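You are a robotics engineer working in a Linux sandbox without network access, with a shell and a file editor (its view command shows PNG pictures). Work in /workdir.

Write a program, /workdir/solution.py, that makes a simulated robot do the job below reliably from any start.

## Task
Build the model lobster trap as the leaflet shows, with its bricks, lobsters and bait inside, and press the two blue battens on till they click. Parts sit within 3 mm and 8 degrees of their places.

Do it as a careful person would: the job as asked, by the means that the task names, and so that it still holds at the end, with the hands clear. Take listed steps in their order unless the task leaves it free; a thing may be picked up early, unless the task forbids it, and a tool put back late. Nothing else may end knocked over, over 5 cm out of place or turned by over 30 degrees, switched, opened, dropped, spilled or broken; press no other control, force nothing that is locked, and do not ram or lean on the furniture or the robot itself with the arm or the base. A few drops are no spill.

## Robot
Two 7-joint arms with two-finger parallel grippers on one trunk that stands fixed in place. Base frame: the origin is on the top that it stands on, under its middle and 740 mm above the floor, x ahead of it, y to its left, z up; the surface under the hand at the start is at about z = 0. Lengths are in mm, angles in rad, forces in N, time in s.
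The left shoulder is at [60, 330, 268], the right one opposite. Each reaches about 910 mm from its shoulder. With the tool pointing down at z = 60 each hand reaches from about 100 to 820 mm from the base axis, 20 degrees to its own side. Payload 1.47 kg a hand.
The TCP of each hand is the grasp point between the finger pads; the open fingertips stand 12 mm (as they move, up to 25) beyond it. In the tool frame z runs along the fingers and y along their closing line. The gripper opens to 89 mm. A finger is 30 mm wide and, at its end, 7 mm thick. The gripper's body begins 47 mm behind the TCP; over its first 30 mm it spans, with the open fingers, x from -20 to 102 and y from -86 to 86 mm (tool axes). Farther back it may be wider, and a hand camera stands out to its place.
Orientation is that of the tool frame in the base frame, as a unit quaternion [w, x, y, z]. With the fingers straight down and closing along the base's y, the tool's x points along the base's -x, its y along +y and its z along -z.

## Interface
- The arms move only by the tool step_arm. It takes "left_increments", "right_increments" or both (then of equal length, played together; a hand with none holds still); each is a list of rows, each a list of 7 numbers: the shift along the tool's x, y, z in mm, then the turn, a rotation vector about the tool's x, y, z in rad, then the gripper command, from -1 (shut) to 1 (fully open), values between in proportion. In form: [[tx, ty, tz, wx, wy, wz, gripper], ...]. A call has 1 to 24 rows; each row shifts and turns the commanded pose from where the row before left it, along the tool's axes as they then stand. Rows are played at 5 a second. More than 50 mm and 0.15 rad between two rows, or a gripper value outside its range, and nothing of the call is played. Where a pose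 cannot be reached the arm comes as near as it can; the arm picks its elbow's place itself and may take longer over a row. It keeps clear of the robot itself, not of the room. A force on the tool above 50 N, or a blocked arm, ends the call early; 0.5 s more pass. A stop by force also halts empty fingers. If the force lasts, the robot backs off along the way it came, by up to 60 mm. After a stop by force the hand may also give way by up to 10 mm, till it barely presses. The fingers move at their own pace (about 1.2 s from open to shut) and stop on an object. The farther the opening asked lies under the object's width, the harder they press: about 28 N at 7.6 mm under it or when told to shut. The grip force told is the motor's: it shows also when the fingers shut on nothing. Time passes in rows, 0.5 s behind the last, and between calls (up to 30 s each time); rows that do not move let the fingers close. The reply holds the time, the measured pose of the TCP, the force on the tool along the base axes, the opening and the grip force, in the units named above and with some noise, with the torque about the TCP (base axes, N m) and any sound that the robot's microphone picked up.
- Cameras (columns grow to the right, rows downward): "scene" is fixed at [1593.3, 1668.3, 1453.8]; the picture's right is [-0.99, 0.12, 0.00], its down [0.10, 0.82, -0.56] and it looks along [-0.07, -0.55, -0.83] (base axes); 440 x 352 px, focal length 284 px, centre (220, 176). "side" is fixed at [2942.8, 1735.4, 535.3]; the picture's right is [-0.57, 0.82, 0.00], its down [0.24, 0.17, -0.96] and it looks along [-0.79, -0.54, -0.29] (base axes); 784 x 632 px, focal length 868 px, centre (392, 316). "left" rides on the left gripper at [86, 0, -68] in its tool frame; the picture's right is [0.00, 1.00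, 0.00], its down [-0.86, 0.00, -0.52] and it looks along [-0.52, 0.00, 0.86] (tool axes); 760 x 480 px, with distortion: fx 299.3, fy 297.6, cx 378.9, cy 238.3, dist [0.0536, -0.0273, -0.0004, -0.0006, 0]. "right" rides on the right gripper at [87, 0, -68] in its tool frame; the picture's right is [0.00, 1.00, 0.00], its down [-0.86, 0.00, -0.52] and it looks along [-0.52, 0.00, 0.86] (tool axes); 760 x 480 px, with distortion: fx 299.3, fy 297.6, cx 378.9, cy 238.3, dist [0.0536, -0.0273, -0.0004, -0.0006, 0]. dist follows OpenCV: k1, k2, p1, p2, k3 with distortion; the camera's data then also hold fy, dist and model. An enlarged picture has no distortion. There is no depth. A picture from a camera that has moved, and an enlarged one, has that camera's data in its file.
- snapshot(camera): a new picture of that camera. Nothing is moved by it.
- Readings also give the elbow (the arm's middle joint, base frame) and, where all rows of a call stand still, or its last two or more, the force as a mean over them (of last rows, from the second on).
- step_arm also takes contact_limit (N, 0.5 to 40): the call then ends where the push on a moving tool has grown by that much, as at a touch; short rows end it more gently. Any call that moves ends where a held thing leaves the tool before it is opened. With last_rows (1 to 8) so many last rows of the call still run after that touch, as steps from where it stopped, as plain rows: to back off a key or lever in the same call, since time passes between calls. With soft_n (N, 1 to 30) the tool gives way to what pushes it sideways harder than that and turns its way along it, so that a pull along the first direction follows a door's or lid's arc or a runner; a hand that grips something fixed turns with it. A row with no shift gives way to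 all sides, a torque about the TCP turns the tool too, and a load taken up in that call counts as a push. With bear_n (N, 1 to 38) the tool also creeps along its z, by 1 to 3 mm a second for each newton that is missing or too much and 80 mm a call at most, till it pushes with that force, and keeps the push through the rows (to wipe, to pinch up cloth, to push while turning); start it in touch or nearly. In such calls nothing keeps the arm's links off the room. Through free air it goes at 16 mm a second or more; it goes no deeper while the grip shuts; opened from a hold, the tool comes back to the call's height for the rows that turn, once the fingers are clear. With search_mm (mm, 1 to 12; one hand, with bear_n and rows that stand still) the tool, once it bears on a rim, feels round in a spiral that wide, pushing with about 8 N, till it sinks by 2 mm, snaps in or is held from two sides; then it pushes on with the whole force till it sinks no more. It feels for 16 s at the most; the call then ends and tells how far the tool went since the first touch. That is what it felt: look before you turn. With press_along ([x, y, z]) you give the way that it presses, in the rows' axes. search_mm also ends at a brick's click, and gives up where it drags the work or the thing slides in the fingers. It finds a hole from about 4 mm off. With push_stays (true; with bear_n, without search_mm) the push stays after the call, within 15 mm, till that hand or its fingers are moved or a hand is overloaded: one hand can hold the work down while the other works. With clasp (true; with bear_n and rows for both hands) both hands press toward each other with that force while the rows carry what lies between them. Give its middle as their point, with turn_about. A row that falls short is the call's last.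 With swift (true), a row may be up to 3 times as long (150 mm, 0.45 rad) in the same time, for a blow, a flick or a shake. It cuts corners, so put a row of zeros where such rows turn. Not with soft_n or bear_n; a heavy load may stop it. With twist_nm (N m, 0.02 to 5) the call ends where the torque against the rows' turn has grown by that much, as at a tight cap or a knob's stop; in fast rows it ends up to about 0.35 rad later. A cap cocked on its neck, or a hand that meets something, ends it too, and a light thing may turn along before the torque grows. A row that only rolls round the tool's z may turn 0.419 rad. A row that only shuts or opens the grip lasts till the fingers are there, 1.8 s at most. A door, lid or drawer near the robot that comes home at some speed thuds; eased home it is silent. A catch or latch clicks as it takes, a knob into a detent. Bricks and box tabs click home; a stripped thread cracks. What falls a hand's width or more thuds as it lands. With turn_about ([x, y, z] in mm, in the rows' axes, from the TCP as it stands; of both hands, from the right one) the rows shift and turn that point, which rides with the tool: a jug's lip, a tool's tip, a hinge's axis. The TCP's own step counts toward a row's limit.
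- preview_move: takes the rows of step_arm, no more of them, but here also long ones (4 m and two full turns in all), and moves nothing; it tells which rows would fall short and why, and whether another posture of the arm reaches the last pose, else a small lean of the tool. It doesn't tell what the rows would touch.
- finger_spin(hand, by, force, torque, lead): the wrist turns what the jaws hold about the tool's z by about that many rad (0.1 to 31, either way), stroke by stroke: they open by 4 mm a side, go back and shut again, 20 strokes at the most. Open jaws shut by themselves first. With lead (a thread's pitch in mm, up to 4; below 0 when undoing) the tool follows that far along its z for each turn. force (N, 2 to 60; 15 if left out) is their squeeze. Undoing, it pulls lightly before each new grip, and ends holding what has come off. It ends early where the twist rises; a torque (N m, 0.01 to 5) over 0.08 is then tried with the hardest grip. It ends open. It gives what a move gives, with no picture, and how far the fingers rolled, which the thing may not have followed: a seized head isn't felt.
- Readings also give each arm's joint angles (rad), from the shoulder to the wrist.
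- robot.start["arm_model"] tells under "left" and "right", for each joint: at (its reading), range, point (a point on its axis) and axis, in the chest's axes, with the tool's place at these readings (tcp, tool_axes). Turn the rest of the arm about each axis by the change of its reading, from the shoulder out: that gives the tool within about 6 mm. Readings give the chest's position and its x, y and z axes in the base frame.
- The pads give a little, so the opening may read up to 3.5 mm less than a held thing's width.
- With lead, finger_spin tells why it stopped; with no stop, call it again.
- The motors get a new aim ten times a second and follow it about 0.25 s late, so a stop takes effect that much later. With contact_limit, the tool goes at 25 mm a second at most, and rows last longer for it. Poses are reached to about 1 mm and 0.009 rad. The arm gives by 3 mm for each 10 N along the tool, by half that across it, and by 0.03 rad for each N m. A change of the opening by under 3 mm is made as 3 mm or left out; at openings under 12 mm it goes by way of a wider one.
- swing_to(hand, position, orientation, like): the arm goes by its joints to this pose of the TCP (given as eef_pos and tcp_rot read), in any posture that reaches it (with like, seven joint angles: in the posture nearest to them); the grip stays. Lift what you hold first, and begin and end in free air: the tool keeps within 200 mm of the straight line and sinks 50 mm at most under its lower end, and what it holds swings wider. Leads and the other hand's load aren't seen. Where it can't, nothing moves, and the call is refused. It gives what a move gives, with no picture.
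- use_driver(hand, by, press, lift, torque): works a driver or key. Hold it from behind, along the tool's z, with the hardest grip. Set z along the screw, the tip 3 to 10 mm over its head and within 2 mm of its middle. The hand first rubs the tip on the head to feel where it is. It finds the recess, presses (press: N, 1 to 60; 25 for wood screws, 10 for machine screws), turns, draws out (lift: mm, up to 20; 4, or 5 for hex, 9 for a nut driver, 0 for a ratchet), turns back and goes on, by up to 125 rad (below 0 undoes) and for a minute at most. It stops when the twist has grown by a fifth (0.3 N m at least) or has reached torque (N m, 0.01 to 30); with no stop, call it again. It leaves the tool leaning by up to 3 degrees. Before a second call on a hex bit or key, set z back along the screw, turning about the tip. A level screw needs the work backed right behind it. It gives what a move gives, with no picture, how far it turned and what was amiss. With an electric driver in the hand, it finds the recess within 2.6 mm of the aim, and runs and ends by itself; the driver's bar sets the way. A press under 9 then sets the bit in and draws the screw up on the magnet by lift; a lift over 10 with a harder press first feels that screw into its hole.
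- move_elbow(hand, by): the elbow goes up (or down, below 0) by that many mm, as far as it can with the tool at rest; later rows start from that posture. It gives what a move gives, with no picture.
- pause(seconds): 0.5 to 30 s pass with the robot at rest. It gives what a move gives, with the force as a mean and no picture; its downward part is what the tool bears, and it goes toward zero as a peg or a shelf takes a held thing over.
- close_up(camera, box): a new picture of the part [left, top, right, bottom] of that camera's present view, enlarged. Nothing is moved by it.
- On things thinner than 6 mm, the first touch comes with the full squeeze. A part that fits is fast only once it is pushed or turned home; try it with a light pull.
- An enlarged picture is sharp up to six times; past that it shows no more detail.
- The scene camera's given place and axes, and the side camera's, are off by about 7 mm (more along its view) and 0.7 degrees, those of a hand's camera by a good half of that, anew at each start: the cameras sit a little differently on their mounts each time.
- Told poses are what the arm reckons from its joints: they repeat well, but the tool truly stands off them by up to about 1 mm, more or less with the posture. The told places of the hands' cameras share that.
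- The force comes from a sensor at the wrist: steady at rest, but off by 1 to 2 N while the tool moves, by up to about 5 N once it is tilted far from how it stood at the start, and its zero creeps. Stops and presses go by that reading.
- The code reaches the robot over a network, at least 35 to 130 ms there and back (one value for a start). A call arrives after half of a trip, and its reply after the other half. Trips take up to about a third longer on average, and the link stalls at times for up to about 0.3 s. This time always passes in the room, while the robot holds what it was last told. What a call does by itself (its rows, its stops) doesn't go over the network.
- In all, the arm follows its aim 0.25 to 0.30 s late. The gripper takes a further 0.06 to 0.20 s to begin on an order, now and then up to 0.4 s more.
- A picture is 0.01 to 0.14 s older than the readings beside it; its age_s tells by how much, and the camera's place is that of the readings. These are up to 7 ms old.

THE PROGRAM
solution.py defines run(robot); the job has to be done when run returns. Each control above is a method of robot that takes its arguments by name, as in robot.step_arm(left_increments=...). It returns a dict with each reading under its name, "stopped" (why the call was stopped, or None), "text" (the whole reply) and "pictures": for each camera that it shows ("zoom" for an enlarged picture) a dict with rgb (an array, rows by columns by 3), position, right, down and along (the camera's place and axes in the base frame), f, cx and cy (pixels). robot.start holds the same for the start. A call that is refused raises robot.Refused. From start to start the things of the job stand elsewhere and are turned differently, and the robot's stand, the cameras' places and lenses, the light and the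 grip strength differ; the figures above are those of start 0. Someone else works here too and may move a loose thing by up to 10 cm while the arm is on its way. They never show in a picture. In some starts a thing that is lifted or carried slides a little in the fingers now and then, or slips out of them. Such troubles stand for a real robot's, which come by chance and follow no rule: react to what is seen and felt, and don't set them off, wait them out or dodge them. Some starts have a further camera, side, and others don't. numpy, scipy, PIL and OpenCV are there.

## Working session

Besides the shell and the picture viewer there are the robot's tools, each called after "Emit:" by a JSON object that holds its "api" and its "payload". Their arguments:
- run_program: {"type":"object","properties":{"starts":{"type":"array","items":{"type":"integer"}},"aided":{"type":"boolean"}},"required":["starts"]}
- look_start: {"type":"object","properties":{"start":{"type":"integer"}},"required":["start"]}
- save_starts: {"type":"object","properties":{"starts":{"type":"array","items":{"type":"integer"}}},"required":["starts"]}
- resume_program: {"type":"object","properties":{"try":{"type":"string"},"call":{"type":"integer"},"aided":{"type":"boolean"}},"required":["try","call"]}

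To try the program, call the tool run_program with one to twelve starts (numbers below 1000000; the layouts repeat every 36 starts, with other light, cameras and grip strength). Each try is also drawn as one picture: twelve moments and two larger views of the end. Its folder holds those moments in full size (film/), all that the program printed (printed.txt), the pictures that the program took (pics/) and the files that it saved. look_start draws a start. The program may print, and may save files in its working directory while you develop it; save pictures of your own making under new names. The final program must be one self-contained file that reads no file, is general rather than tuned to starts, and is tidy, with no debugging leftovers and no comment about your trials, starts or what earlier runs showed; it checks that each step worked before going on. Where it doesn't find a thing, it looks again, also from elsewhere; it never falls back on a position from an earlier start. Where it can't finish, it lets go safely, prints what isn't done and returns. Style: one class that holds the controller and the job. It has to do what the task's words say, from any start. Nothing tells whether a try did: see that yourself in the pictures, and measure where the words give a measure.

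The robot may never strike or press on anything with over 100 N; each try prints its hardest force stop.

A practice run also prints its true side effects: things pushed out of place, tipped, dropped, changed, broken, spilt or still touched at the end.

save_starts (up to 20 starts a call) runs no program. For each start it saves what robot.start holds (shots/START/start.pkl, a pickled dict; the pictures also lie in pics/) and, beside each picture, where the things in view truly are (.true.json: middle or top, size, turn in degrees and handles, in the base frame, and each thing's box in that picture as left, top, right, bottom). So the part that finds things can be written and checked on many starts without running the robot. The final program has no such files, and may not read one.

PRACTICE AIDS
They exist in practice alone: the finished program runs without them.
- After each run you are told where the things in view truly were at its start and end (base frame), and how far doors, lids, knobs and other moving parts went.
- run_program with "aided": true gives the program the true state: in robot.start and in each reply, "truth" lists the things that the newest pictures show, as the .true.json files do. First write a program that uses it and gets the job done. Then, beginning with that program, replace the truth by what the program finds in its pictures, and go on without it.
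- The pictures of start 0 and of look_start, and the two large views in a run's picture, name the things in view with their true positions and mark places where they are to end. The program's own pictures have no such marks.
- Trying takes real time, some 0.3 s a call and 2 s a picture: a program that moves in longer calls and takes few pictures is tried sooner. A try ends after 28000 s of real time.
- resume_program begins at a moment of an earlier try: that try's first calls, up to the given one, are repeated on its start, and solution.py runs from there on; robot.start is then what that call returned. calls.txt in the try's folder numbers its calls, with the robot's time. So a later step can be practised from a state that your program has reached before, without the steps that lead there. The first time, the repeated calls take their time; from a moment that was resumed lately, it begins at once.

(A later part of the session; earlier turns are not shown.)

```bash
cd /workdir && ls -la && cat src/a_geom.py
```

```text
total 88
drwxr-xr-x  9 agent agent 4096 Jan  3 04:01 .
drwxr-xr-x 22 root  root  4096 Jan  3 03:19 ..
drwxr-xr-x  2 agent agent 4096 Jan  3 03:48 __pycache__
-rw-r--r--  1 agent agent 1331 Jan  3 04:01 colstat.py
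-rw-r--r--  1 agent agent 1235 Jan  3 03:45 dev.py
-rw-r--r--  1 agent agent  527 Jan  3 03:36 grid.py
-rw-r--r--  1 agent agent 4802 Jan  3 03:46 meas_floor.py
-rw-r--r--  1 agent agent 2529 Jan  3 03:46 meas_parts.py
-rw-r--r--  1 agent agent  342 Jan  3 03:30 mont.py
drwxr-xr-x  2 agent agent 4096 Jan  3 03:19 pics
drwxr-xr-x  9 agent agent 4096 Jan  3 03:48 runs
drwxr-xr-x 38 agent agent 4096 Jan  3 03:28 shots
-rw-r--r--  1 agent agent 1541 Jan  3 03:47 solution.py
drwxr-xr-x  2 agent agent 4096 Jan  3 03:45 src
drwxr-xr-x  3 agent agent 4096 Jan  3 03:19 start0
-rw-r--r--  1 agent agent  551 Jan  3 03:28 truthsum.py
-rw-r--r--  1 agent agent  524 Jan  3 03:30 truthsum2.py
drwxr-xr-x  2 agent agent 4096 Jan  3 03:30 v
-rw-r--r--  1 agent agent 4115 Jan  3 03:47 xlib.py
from types import SimpleNamespace as Record

import cv2
import numpy as np
from scipy.spatial import ConvexHull
from scipy.spatial.transform import Rotation

X, Y, Z = np.eye(3)


# ---------------------------------------------------------------- rigid poses (4 x 4, mm)

def turn(vector):
    return cv2.Rodrigues(np.asarray(vector, float))[0]


def turn_vector(matrix):
    return Rotation.from_matrix(matrix).as_rotvec()


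def pose(position=(0, 0, 0), axes=None, yaw=0.0):
    result = np.eye(4)
    result[:3, :3] = turn(Z * yaw) @ (np.eye(3) if axes is None else axes)
    result[:3, 3] = position
    return result


def invert(p):
    return pose(-p[:3, :3].T @ p[:3, 3], p[:3, :3].T)


def shifted(p, by):
    return pose(p[:3, 3] + by, p[:3, :3])


def apply(p, points):
    return np.asarray(points, float) @ p[:3, :3].T + p[:3, 3]


def twisted(p, twist):
    """The pose moved by a shift and a turn, both in its own axes."""
    return p @ pose(twist[:3], turn(twist[3:]))


def twist_between(a, b):
    step = invert(a) @ b
    return np.r_[step[:3, 3], turn_vector(step[:3, :3])]


def unit(v):
    return v / np.maximum(np.linalg.norm(v, axis=-1, keepdims=True), 1e-9)


# ---------------------------------------------------------------- shapes made of convex solids

def solid(corners, spacing=2.5):
    """A convex solid with points along its edges; smooth edges show only as outlines."""
    hull = ConvexHull(corners)
    normals = hull.equations[:, :3]
    rows = []
    for i, (face, neighbours) in enumerate(zip(hull.simplices, hull.neighbors)):
        for k, j in enumerate(neighbours):
            bend = normals[i] @ normals[j]
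            if j > i and bend < 0.9999:
                a, b = hull.points[np.delete(face, k)]
                length = np.linalg.norm(b - a)
                count = max(1, int(round(length / spacing)))
                rows += [np.r_[a + (b - a) * (n + 0.5) / count, (b - a) / length, normals[i], normals[j],
                               bend < 0.75, 0] for n in range(count)]
    planes = hull.equations[np.unique(hull.equations.round(4), axis=0, return_index=True)[1]]
    return Record(corners=hull.points[hull.vertices], planes=planes, edges=np.array(rows))


def box(x, y, z):
    return solid([(a, b, c) for a in x for b in y for c in z])


def circle(radius, count):
    angles = np.arange(count) * 2 * np.pi / count
    return radius * np.c_[np.cos(angles), np.sin(angles), np.zeros(count)]


def lathe(x, y, profile, count=20):
    return solid(np.vstack([circle(radius, count) + (x, y, z) for radius, z in profile]))


def ring(x, y, z, radius, facing=1, sunk=1.0):
    """Edge points of a hole's rim, which lies sunk under the face at z."""
    out = circle(1.0, 16)
    normal = np.tile(Z * facing, (16, 1))
    return np.c_[out * radius + (x, y, z - facing * sunk), np.cross(Z, out), normal, normal, np.ones(16),
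                 np.full(16, sunk)]


def shape(solids, rings=()):
    return Record(solids=solids, corners=np.vstack([s.corners for s in solids]),
                  edges=np.vstack([s.edges for s in solids] + list(rings)))


def span(middle, width):
    return middle - width / 2, middle + width / 2


# ---------------------------------------------------------------- pictures

def project(view, points):
    """Pixels and depths of points in the base frame."""
    local = (points - view.pose[:3, 3]) @ view.pose[:3, :3]
    depth = np.maximum(local[..., 2], 1.0)
    return local[..., :2] / depth[..., None] * view.f + view.centre, depth


def in_picture(view, pixels, margin=0):
    height, width = view.rgb.shape[:2]
    return ((pixels[..., 0] >= margin) & (pixels[..., 0] <= width - 1 - margin)
            & (pixels[..., 1] >= margin) & (pixels[..., 1] <= height - 1 - margin))


def hidden(eye, points, bodies):
    """Which points lie behind or inside one of the bodies, given as (shape, pose, growth)."""
    result = np.zeros(len(points), bool)
    for form, where, growth in bodies:
        back = invert(where)
        start, rays = apply(back, eye), apply(back, points) - apply(back, eye)
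        lengths = (rays ** 2).sum(1)
        for part in form.solids:
            middle = part.corners.mean(0)
            reach = np.linalg.norm(part.corners - middle, axis=1).max() + max(growth, 0) * 2
            nearest = np.clip(rays @ (middle - start) / lengths, 0, 1)
            near = np.flatnonzero(~result & (((start - middle + rays * nearest[:, None]) ** 2).sum(1) < reach ** 2))
            if len(near):
                height = part.planes[:, :3] @ start + part.planes[:, 3] - growth
                slope = rays[near] @ part.planes[:, :3].T
                cut = -height / np.where(np.abs(slope) < 1e-9, 1e-9, slope)
                enter = np.where(slope < -1e-9, cut, 0).max(1)
                leave = np.where(slope < -1e-9, 1, cut).min(1)
                result[near] = enter < np.minimum(leave, 1)
    return result


def facing_edges(form, eye):
    """The edge points of a shape that would show from a place in its own frame."""
    towards = eye - form.edges[:, :3]
    first, second = ((towards * form.edges[:, k:k + 3]).sum(1) > 0 for k in (6, 9))
    return np.where(form.edges[:, 12] > 0, first | second, first ^ second)


def visible_edges(view, form, where, others, most=900):
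    """Indices of the edge points that the view shows."""
    eye = view.pose[:3, 3]
    index = np.flatnonzero(facing_edges(form, apply(invert(where), eye)))
    pixels, depth = project(view, apply(where, form.edges[index, :3]))
    index = index[in_picture(view, pixels, 6) & (depth > 20)]
    if len(index) > 2 * most:
        index = index[np.linspace(0, len(index) - 1, 2 * most).astype(int)]
    bodies = [(form, where, -0.25)] + list(others) + view.blockers
    edges = form.edges[index]
    return index[~hidden(eye, apply(where, edges[:, :3] + edges[:, 6:9] * edges[:, 13:]), bodies)]


def edge_normals(view, points, tangents):
    pixels, depth = project(view, points)
    along = unit(project(view, points + tangents * 0.1)[0] - pixels)
    return pixels, along[..., ::-1] * (-1, 1), depth


def edge_profiles(view, pixels, normals, reach):
    """The strength of colour change across each edge point, at whole pixels to both sides."""
    steps = np.arange(-reach - 2, reach + 3)
    across = pixels[:, None] + normals[:, None] * steps[None, :, None]
    along = normals[:, None, ::-1] * (-1, 1)
    colour = sum(cv2.remap(view.smooth, (across + along * k).astype(np.float32), None, cv2.INTER_LINEAR,
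                           borderMode=cv2.BORDER_REPLICATE) for k in (-1.5, 0, 1.5)) / 3
    change = np.linalg.norm(colour[:, 2:] - colour[:, :-2], axis=2)
    return change / (np.sqrt(colour[:, 1:-1].mean(2).mean(1, keepdims=True) + 20) * 2)


def nearest_edges(view, pixels, normals, reach, spread):
    """For each edge point, the offset in pixels to the likeliest edge in the picture, and its weight."""
    strength = edge_profiles(view, pixels, normals, reach)
    left, middle, right = strength[:, :-2], strength[:, 1:-1], strength[:, 2:]
    peak = (middle >= left) & (middle > right) & (middle > 0.22)
    offset = np.arange(-reach, reach + 1) + 0.5 * (right - left) / np.maximum(2 * middle - left - right, 1e-6)
    merit = np.where(peak, middle / (middle + 0.8), 0)
    best = (merit * np.exp(-0.5 * np.minimum((offset / spread[:, None]) ** 2, 50))).argmax(1)
    rows = np.arange(len(best))
    return np.where(peak[rows, best], offset[rows, best], 0), merit[rows, best]


def edge_equations(view, form, where, index, spread_mm):
    """Misses (mm) of a shape's edges in a view, their weights, and their slopes for a twist of the shape."""
    local = form.edges[index, :3]
    points = apply(where, local)
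    pixels, normals, depth = edge_normals(view, points, form.edges[index, 3:6] @ where[:3, :3].T)
    scale = view.f / depth
    spread = np.maximum(spread_mm * scale, 0.9)
    offset, merit = nearest_edges(view, pixels, normals, int(np.clip(2.5 * np.median(spread), 3, 60)), spread)
    across = np.c_[normals, -((pixels - view.centre) * normals).sum(1) / view.f] @ view.pose[:3, :3].T
    direction = across @ where[:3, :3]
    weight = merit / (1 + (offset / spread) ** 2) ** 2
    return Record(miss=offset / scale, weight=weight / (0.3 ** 2 + (0.6 / scale) ** 2), points=points, across=across,
                  slope=np.c_[direction, np.cross(local, direction)],
                  found=(merit > 0) & (np.abs(offset) < np.maximum(0.7 * scale, 1.1)))


def fit_pose(form, start, views, others, sigma, spreads=(3, 2, 1.3, 0.8, 0.5, 0.35), prior=None):
    """Moves a shape onto its edges in the views. Sigma is the doubt of the prior along the shape's own axes.

    Gives the pose, the share of its visible edges that were found, their number and the remaining doubt.
    """
    where, prior = start, start if prior is None else prior
    trust = np.diag(1 / np.square(sigma)) if np.ndim(sigma) == 1 else np.linalg.inv(sigma)
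    found, normal = np.zeros(0, bool), trust
    for stage, spread in enumerate(spreads):
        if stage % 2 == 0:
            indices = [visible_edges(view, form, where, others) for view in views]
        for _ in range(2):
            sets = [edge_equations(view, form, where, index, spread)
                    for view, index in zip(views, indices) if len(index)]
            if not sets:
                break
            normal = trust + sum((e.slope.T * e.weight) @ e.slope for e in sets) / 8
            pull = trust @ twist_between(where, prior) + sum((e.slope.T * e.weight) @ e.miss for e in sets) / 8
            where = twisted(where, np.linalg.solve(normal, pull))
            found = np.concatenate([e.found for e in sets])
    return Record(pose=where, share=found.mean() if len(found) else 0.0, count=len(found),
                  doubt=np.sqrt(np.diag(np.linalg.inv(normal))))
```

```bash
cd /workdir && cat xlib.py dev.py meas_floor.py && cat solution.py && ls runs runs/008_start0 shots/0 shots/0/pics
```

```text
import numpy as np, cv2, time, pickle
from scipy.spatial.transform import Rotation as Rot
def Rz(a): return Rot.from_rotvec([0,0,a]).as_matrix()
def Ry(a): return Rot.from_rotvec([0,a,0]).as_matrix()
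def Rx(a): return Rot.from_rotvec([a,0,0]).as_matrix()
DOWN=np.diag([-1.,1,-1])
def down(yaw,pitch=0): return Rz(np.radians(yaw))@DOWN@Ry(np.radians(pitch))
def q2R(q): return Rot.from_quat([q[1],q[2],q[3],q[0]]).as_matrix()
def R2q(R):
    q=Rot.from_matrix(R).as_quat(); return [float(q[3]),float(q[0]),float(q[1]),float(q[2])]
class X:
    def __init__(s,robot):
        s.r=robot; s.st=dict(robot.start); s.g={'left':1.,'right':1.}; s.n=0; s.cmd={h:s.pose(h) for h in s.g}
    def call(s,name,**k):
        t=time.time(); r=getattr(s.r,name)(**k); s.n+=1
        s.st.update({a:b for a,b in r.items() if a!='pictures'})
        s.last=r; s.dt=time.time()-t
        return r
    def pose(s,h): return np.array(s.st[h+'_eef_pos']),q2R(s.st[h+'_tcp_rot'])
    def rows(s,h,p,R,step=40,rstep=.14):
        p0,R0=s.cmd[h]; p=np.array(p,float)
        w=Rot.from_matrix(R0.T@R).as_rotvec()
        n=max(1,int(np.ceil(max(np.linalg.norm(p-p0)/step,np.linalg.norm(w)/rstep))))
        out=[];Rc=R0
        for i in range(n):
            out.append([*map(float,Rc.T@(p-p0)/n),*map(float,w/n),s.g[h]])
            Rc=Rc@Rot.from_rotvec(w/n).as_matrix()
        return out
    def go(s,h,p,R=None,step=40,**k):
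        if R is None: R=s.cmd[h][1]
        rows=s.rows(h,p,R,step)
        for i in range(0,len(rows),24):
            r=s.call('step_arm',**{h+'_increments':rows[i:i+24]},**k)
            if r['stopped']: break
        s.cmd[h]=s.pose(h) if r['stopped'] else (np.array(p,float),R)
        s.rep('go',h,p,R); return r
    def rep(s,w,h,p,R):
        p1,R1=s.pose(h)
        print(s.n,w,h,np.round(p,1),'err',np.round(p1-p,1),np.round(Rot.from_matrix(R1@R.T).as_rotvec(),3),'q',s.st[h+'_joint angles'],'F',s.st[h+'_ft_force'],'t',s.st['time_s'],'dt %.1f'%s.dt,s.last['stopped'],s.st[h+'_finger_gap'],[l for l in s.last['text'].split('\n') if not l.startswith(('left','right','chest','time'))])
    def swing(s,h,p,R,**k):
        try: r=s.call('swing_to',hand=h,position=list(map(float,p)),orientation=R2q(R),**k)
        except s.r.Refused as e: print('refused',e); return None
        s.cmd[h]=(np.array(p,float),R); s.rep('swing',h,np.array(p),R); return r
    def grip(s,h,g):
        s.g[h]=g; r=s.call('step_arm',**{h+'_increments':[[0,0,0,0,0,0,g]]})
        print(s.n,'grip',g,r[h+'_finger_gap'],r[h+'_gripper_force'],r[h+'_eef_pos'],r[h+'_ft_force']); return r
    def save(s,name,h,pic):
        cv2.imwrite(name+'.png',pic['rgb'][:,:,::-1])
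        d={k:v for k,v in pic.items() if k!='rgb'}; d['tool']=s.pose(h); d['hand']=h; d['gap']=s.st[h+'_finger_gap']; d['q']=s.st[h+'_joint angles']; d['tools']={k:(s.pose(k),s.st[k+'_finger_gap'],s.st[k+'_joint angles']) for k in s.g}
        pickle.dump(d,open(name+'.pkl','wb'))
    def snap(s,h,name):
        r=s.call('snapshot',camera=h); s.save(name,h,r['pictures'][h]); return r['pictures'][h]
    def zoom(s,h,name,box):
        r=s.call('close_up',camera=h,box=[float(b) for b in box]); s.save(name,h,r['pictures']['zoom']); return r['pictures']['zoom']
    def zoom_at(s,h,name,pt,half):
        p,R=s.pose(h); c=p+R@np.array([86.5,0,-68]); A=R@np.array([[0,1,0],[-.8557,0,-.5176],[-.5176,0,.8557]]).T
        v=A.T@(np.array(pt)-c); u=379+299*v[0]/v[2]; w=238+298*v[1]/v[2]; hw=299*half/v[2]; hh=hw*480/760
        return s.zoom(h,name,[max(0,u-hw),max(0,w-hh),min(760,u+hw),min(480,w+hh)])
    def lookpose(s,pt,dist,yaw,elev):
        "camera at dist from pt, heading yaw, looking down by elev degrees"
        R=down(yaw,-(58.83-elev)*-1*-1) if False else None
        y=np.radians(yaw); e=np.radians(elev)
        al=np.array([np.cos(y)*np.cos(e),np.sin(y)*np.cos(e),-np.sin(e)]); ri=np.array([-np.sin(y),np.cos(y),0]); dn=np.cross(al,ri)
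        Rc=np.array([ri,dn,al]).T; Rt=Rc@np.array([[0,1,0],[-.8557,0,-.5176],[-.5176,0,.8557]])
        u,_,vt=np.linalg.svd(Rt); Rt=u@vt
        return np.array(pt)-dist*al-Rt@np.array([86.5,0,-68]),Rt
import sys,pickle,json; sys.path.insert(0,'/workdir/src')
from a_geom import *
np.set_printoptions(precision=2,suppress=True,linewidth=170)
def mkview(rgb,d):
    R=np.array([d['right'],d['down'],d['along']],float).T; u,_,vt=np.linalg.svd(R); R=u@vt
    if 'dist' in d:
        K=np.array([[d['f'],0,d['cx']],[0,d['fy'],d['cy']],[0,0,1]]); K2=K.copy(); K2[1,1]=d['f']
        K[:2,2]-=.5;K2[:2,2]-=.5
        rgb=cv2.undistort(rgb,K,np.array(d['dist'],float),None,K2)
    P=pose(d['position'],R)
    return Record(rgb=rgb,smooth=cv2.GaussianBlur(rgb.astype(np.float32),(0,0),0.9),pose=P,told=P,f=d['f'],centre=np.array([d['cx']-.5,d['cy']-.5]),blockers=[],d=d)
def load(name):
    return mkview(cv2.imread(name+'.png')[:,:,::-1].copy(),pickle.load(open(name+'.pkl','rb')))
def draw(view,items,others=(),col=(0,255,0),k=1):
    im=cv2.resize(view.rgb[:,:,::-1],None,fx=k,fy=k,interpolation=cv2.INTER_CUBIC).copy()
    for form,where in items:
        idx=visible_edges(view,form,where,list(others)+[(f,w,-.25) for f,w in items if w is not where],most=5000)
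        for p in project(view,apply(where,form.edges[idx,:3]))[0]:
            cv2.circle(im,tuple(int(round(((c+.5)*k-.5)*16)) for c in p),10,col,-1,cv2.LINE_AA,4)
    return im
from dev import *
from scipy.optimize import least_squares
D=dict(pt=5,pl=129,pw=31,pp=35.5,bx=115,bw=24,by=90,bz=20,mw=24,my=72,mz=20,h1=80,h2=58,hm=58,hx=115,hr=3.7,kx=-57,ky=53,kl=67,kw=36,kil=58,kiw=25.5,kz=11,lx=56,ly=36,ll=39.5,lw=22,lil=27,liw=9.2,lz=15,sx=-57.5,sz=46,sr=2)
def prims(d):
    g=Record(**d); B=[];
    for i in range(-2,3): B.append(((-g.pl,g.pl),span(i*g.pp,g.pw),(0,g.pt)))
    for s in(-1,1): B.append((span(s*g.bx,g.bw),(-g.by,g.by),(g.pt,g.bz)))
    B.append((span(0,g.mw),(-g.my,g.my),(g.pt,g.mz)))
    for s in(-1,1):
        for x,y,l,w,il,iw,z in((g.kx,s*g.ky,g.kl,g.kw,g.kil,g.kiw,g.kz),(g.lx,s*g.ly,g.ll,g.lw,g.lil,g.liw,g.lz)):
            for t in(-1,1):
                B.append((span(x,l),(y+t*iw/2,y+t*w/2),(g.pt,z))); B.append(((x+t*il/2,x+t*l/2),span(y,w),(g.pt,z)))
    R=[(s*g.hx,t*h,g.bz,g.hr) for s in(-1,1) for t in(-1,1) for h in(g.h1,g.h2)]+[(0,t*g.hm,g.mz,g.hr) for t in(-1,1)]
    return B,[(g.sx,0,[(g.sr,g.pt),(g.sr,g.sz-2),(1,g.sz)])],R
def build(pr):
    B,L,R=pr; return shape([box(*b) for b in B]+[lathe(*l) for l in L],[ring(*r) for r in R])
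def moved(pr0,pr1,form):
    "edge points of form (built from pr0) under the dims pr1"
    out=[];B0,L0,R0=pr0;B1,L1,R1=pr1
    for s,b0,b1 in zip(form.solids,B0,B1):
        b0=np.array(b0,float);b1=np.array(b1,float); out.append(b1[:,0]+(s.edges[:,:3]-b0[:,0])/(b0[:,1]-b0[:,0])*(b1[:,1]-b1[:,0]))
    for s,l0,l1 in zip(form.solids[len(B0):],L0,L1):
        p=s.edges[:,:3]-(l0[0],l0[1],0); a=np.array(l0[2],float);b=np.array(l1[2],float)
        k=np.interp(p[:,2],a[:,1],b[:,0]/a[:,0]); out.append(np.c_[p[:,0]*k+l1[0],p[:,1]*k+l1[1],np.interp(p[:,2],a[:,1],b[:,1])])
    for r in R1: out.append(ring(*r)[:,:3])
    return np.vstack(out)
def bundle(D,prims,views,poses,cam,spreads,camsig,posesig,fixed=(),others=lambda i:[],viewsig=None,groups=None):
    keys=[k for k in D if k not in fixed]; D=dict(D); D0=dict(D); nk=len(keys); npo=len(poses); P0=list(poses); cam0=cam.copy()
    nv=0 if groups is None else max(groups)+1; vt=np.zeros((nv,6))
    for sp in spreads:
        pr=prims(D); form=build(pr); p0=moved(pr,pr,form)
        dP=np.array([(moved(pr,prims({**D,k:D[k]+.01}),form)-p0)/.01 for k in keys]).reshape(nk,len(p0),3)
        n=nk+6*npo+6+6*nv; H=np.zeros((n,n)); b=np.zeros(n); fo=[]
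        for vi,v in enumerate(views):
            v.pose=twisted(v.told,cam+(vt[groups[vi]] if nv else 0))
            for i,W in enumerate(poses):
                idx=visible_edges(v,form,W,others(i)+[(form,w,0) for w in poses if w is not W])
                if not len(idx): continue
                e=edge_equations(v,form,W,idx,sp); J=np.zeros((len(idx),n))
                J[:,:nk]=(dP[:,idx]*e.slope[None,:,:3]).sum(2).T; J[:,nk+6*i:nk+6*i+6]=e.slope
                lc=apply(invert(v.pose),e.points); dc=e.across@v.pose[:3,:3]; Jc=-np.c_[dc,np.cross(lc,dc)]; o=nk+6*npo; J[:,o:o+6]=Jc
                if nv: J[:,o+6+6*groups[vi]:o+12+6*groups[vi]]=Jc
                H+=(J.T*e.weight)@J/8; b+=(J.T*e.weight)@e.miss/8; fo.append(e.found.mean())
        pri=np.r_[np.full(nk,3.),np.tile(posesig,npo),camsig,np.tile(viewsig,nv) if nv else []]
        cur=np.r_[[D0[k]-D[k] for k in keys],np.concatenate([twist_between(a,c) for a,c in zip(poses,P0)]),cam0-cam,-vt.ravel()]
        H+=np.diag(1/pri**2); x=np.linalg.solve(H,b+cur/pri**2)
        for i,k in enumerate(keys): D[k]+=x[i]
        poses=[twisted(W,x[nk+6*i:nk+6*i+6]) for i,W in enumerate(poses)]; cam=cam+x[nk+6*npo:nk+6*npo+6]; vt+=x[nk+6*npo+6:].reshape(nv,6)
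    sd=np.sqrt(np.diag(np.linalg.inv(H)))
    print('found',np.array(fo)); print(' '.join('%s=%.2f(%.2f)'%(k,D[k],sd[i]) for i,k in enumerate(keys)))
    print('cam',cam[:3],cam[3:]*1e3); 
    for W in poses: print('pose',W[:3,3],np.degrees(Rotation.from_matrix(W[:3,:3]).as_euler('ZYX')))
    if nv: print(vt*[1,1,1,1e3,1e3,1e3])
    return D,poses,cam,build(prims(D))
if __name__=='__main__':
    names=['f0z','f1z','f2z','f3z','f4z']+['f2z%d'%i for i in range(5)]
    views=[load('runs/006_start0/'+n) for n in names]
    st=pickle.load(open('shots/0/start.pkl','rb'))['pictures']['right']; views.append(mkview(st['rgb'],st))
    for n in ('005_start0/a1',): views.append(load('runs/'+n))
    W=pose((493.6,69.3,0),yaw=np.radians(165.8))
    cs=[4,4,4,.01,.01,.01]; ps=[.5,.5,.1,.001,.001,.005]
    _,P,cam,form=bundle(D,prims,views,[W],np.array([-5.2,.5,-3,-.003,.009,.009]),[2,2,1,1],cs,ps,fixed=list(D))
    D,P,cam,form=bundle(D,prims,views,[W],cam,[2,2,1.5,1.5,1,1,1,.7,.7,.5,.5,.4,.4,.3,.3],cs,ps,groups=[0,1,2,3,4,2,2,2,2,2,5,6],viewsig=[.3,.3,.3,.001,.001,.001],fixed=['by'])
    ims=[draw(views[i],[(form,P[0])]) for i in(1,3,5,8)]
    cv2.imwrite('v/a.png',np.vstack([np.hstack([i[:478,:758] for i in ims[:2]]),np.hstack([i[:478,:758] for i in ims[2:]])]))
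import sys,os
sys.path.insert(0,'/workdir')
from xlib import *
def run(robot):
    x=X(robot); L='left'; Rr='right'
    x.go(L,[500,400,300],down(-90))
    p,R=x.lookpose([500,0,0],520,-90,90); x.go(Rr,p,R); x.snap(Rr,'top'); x.zoom(Rr,'topz',[0,0,760,480])
    # observer: level view toward +y
    x.go(Rr,[520,-200,330],down(-170)); x.go(Rr,[520,-200,330],down(-260)); x.go(Rr,[520,-200,330],down(-270))
    p,R=x.lookpose([520,250,230],420,90,15); x.go(Rr,p,R)
    x.go(L,[520,250,200],down(-90)); x.zoom_at(Rr,'g0',[520,250,290],230)
    x.grip(L,-.5); x.zoom_at(Rr,'g1',[520,250,290],230)
    x.go(L,[520,250,200],down(-180)); x.zoom_at(Rr,'g2',[520,250,290],230); x.snap(Rr,'g3')
    def show(name,c,half):
        x.go(L,[520,250,260],down(-180)); x.zoom_at(Rr,name+'a',np.array([520,250,260])+c,half); x.snap(L,name+'own')
        x.go(L,[520,250,260],down(-90)); x.zoom_at(Rr,name+'b',np.array([520,250,260])+c,half)
    def pick(name,p,yaw,g,c,half,back=True):
        x.grip(L,g); x.go(L,[p[0],p[1],220],down(yaw)); x.go(L,np.array(p)+[0,0,15],step=25); x.go(L,p,step=5); x.grip(L,-1); x.go(L,np.array(p)+[0,0,25],step=5); x.go(L,[p[0],p[1],240])
        show(name,c,half)
        x.go(L,[p[0],p[1],240],down(yaw)); x.go(L,np.array(p)+[0,0,25],step=25); x.go(L,p,step=3,contact_limit=8); x.grip(L,g); x.go(L,[p[0],p[1],220])
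    pick('lob',[635,400,45],-90,0,[0,0,-20],65)
    pick('bead',[565,425,50],-90,0.1,[0,0,-20],45)
    pick('end',[435,355,110],-180,-.2,[0,0,-55],115)
    pick('net',[435,310,110],-180,-.2,[0,0,-55],115)
runs:
003_start0
004_start3
005_start0
006_start0
007_start0
007_start4
008_start0

runs/008_start0:
beada.pkl
beada.png
beadb.pkl
beadb.png
beadown.pkl
beadown.png
calls.txt
enda.pkl
enda.png
endb.pkl
endb.png
endown.pkl
endown.png
film
film.png
g0.pkl
g0.png
g1.pkl
g1.png
g2.pkl
g2.png
g3.pkl
g3.png
loba.pkl
loba.png
lobb.pkl
lobb.png
lobown.pkl
lobown.png
neta.pkl
neta.png
netb.pkl
netb.png
netown.pkl
netown.png
pics
printed.txt
solution.py
top.pkl
top.png
topz.pkl
topz.png

shots/0:
pics
start.pkl

shots/0/pics:
000_left.json
000_left.png
000_left.true.json
000_right.json
000_right.png
000_right.true.json
000_scene.json
000_scene.png
000_scene.true.json
000_side.json
000_side.png
000_side.true.json
```

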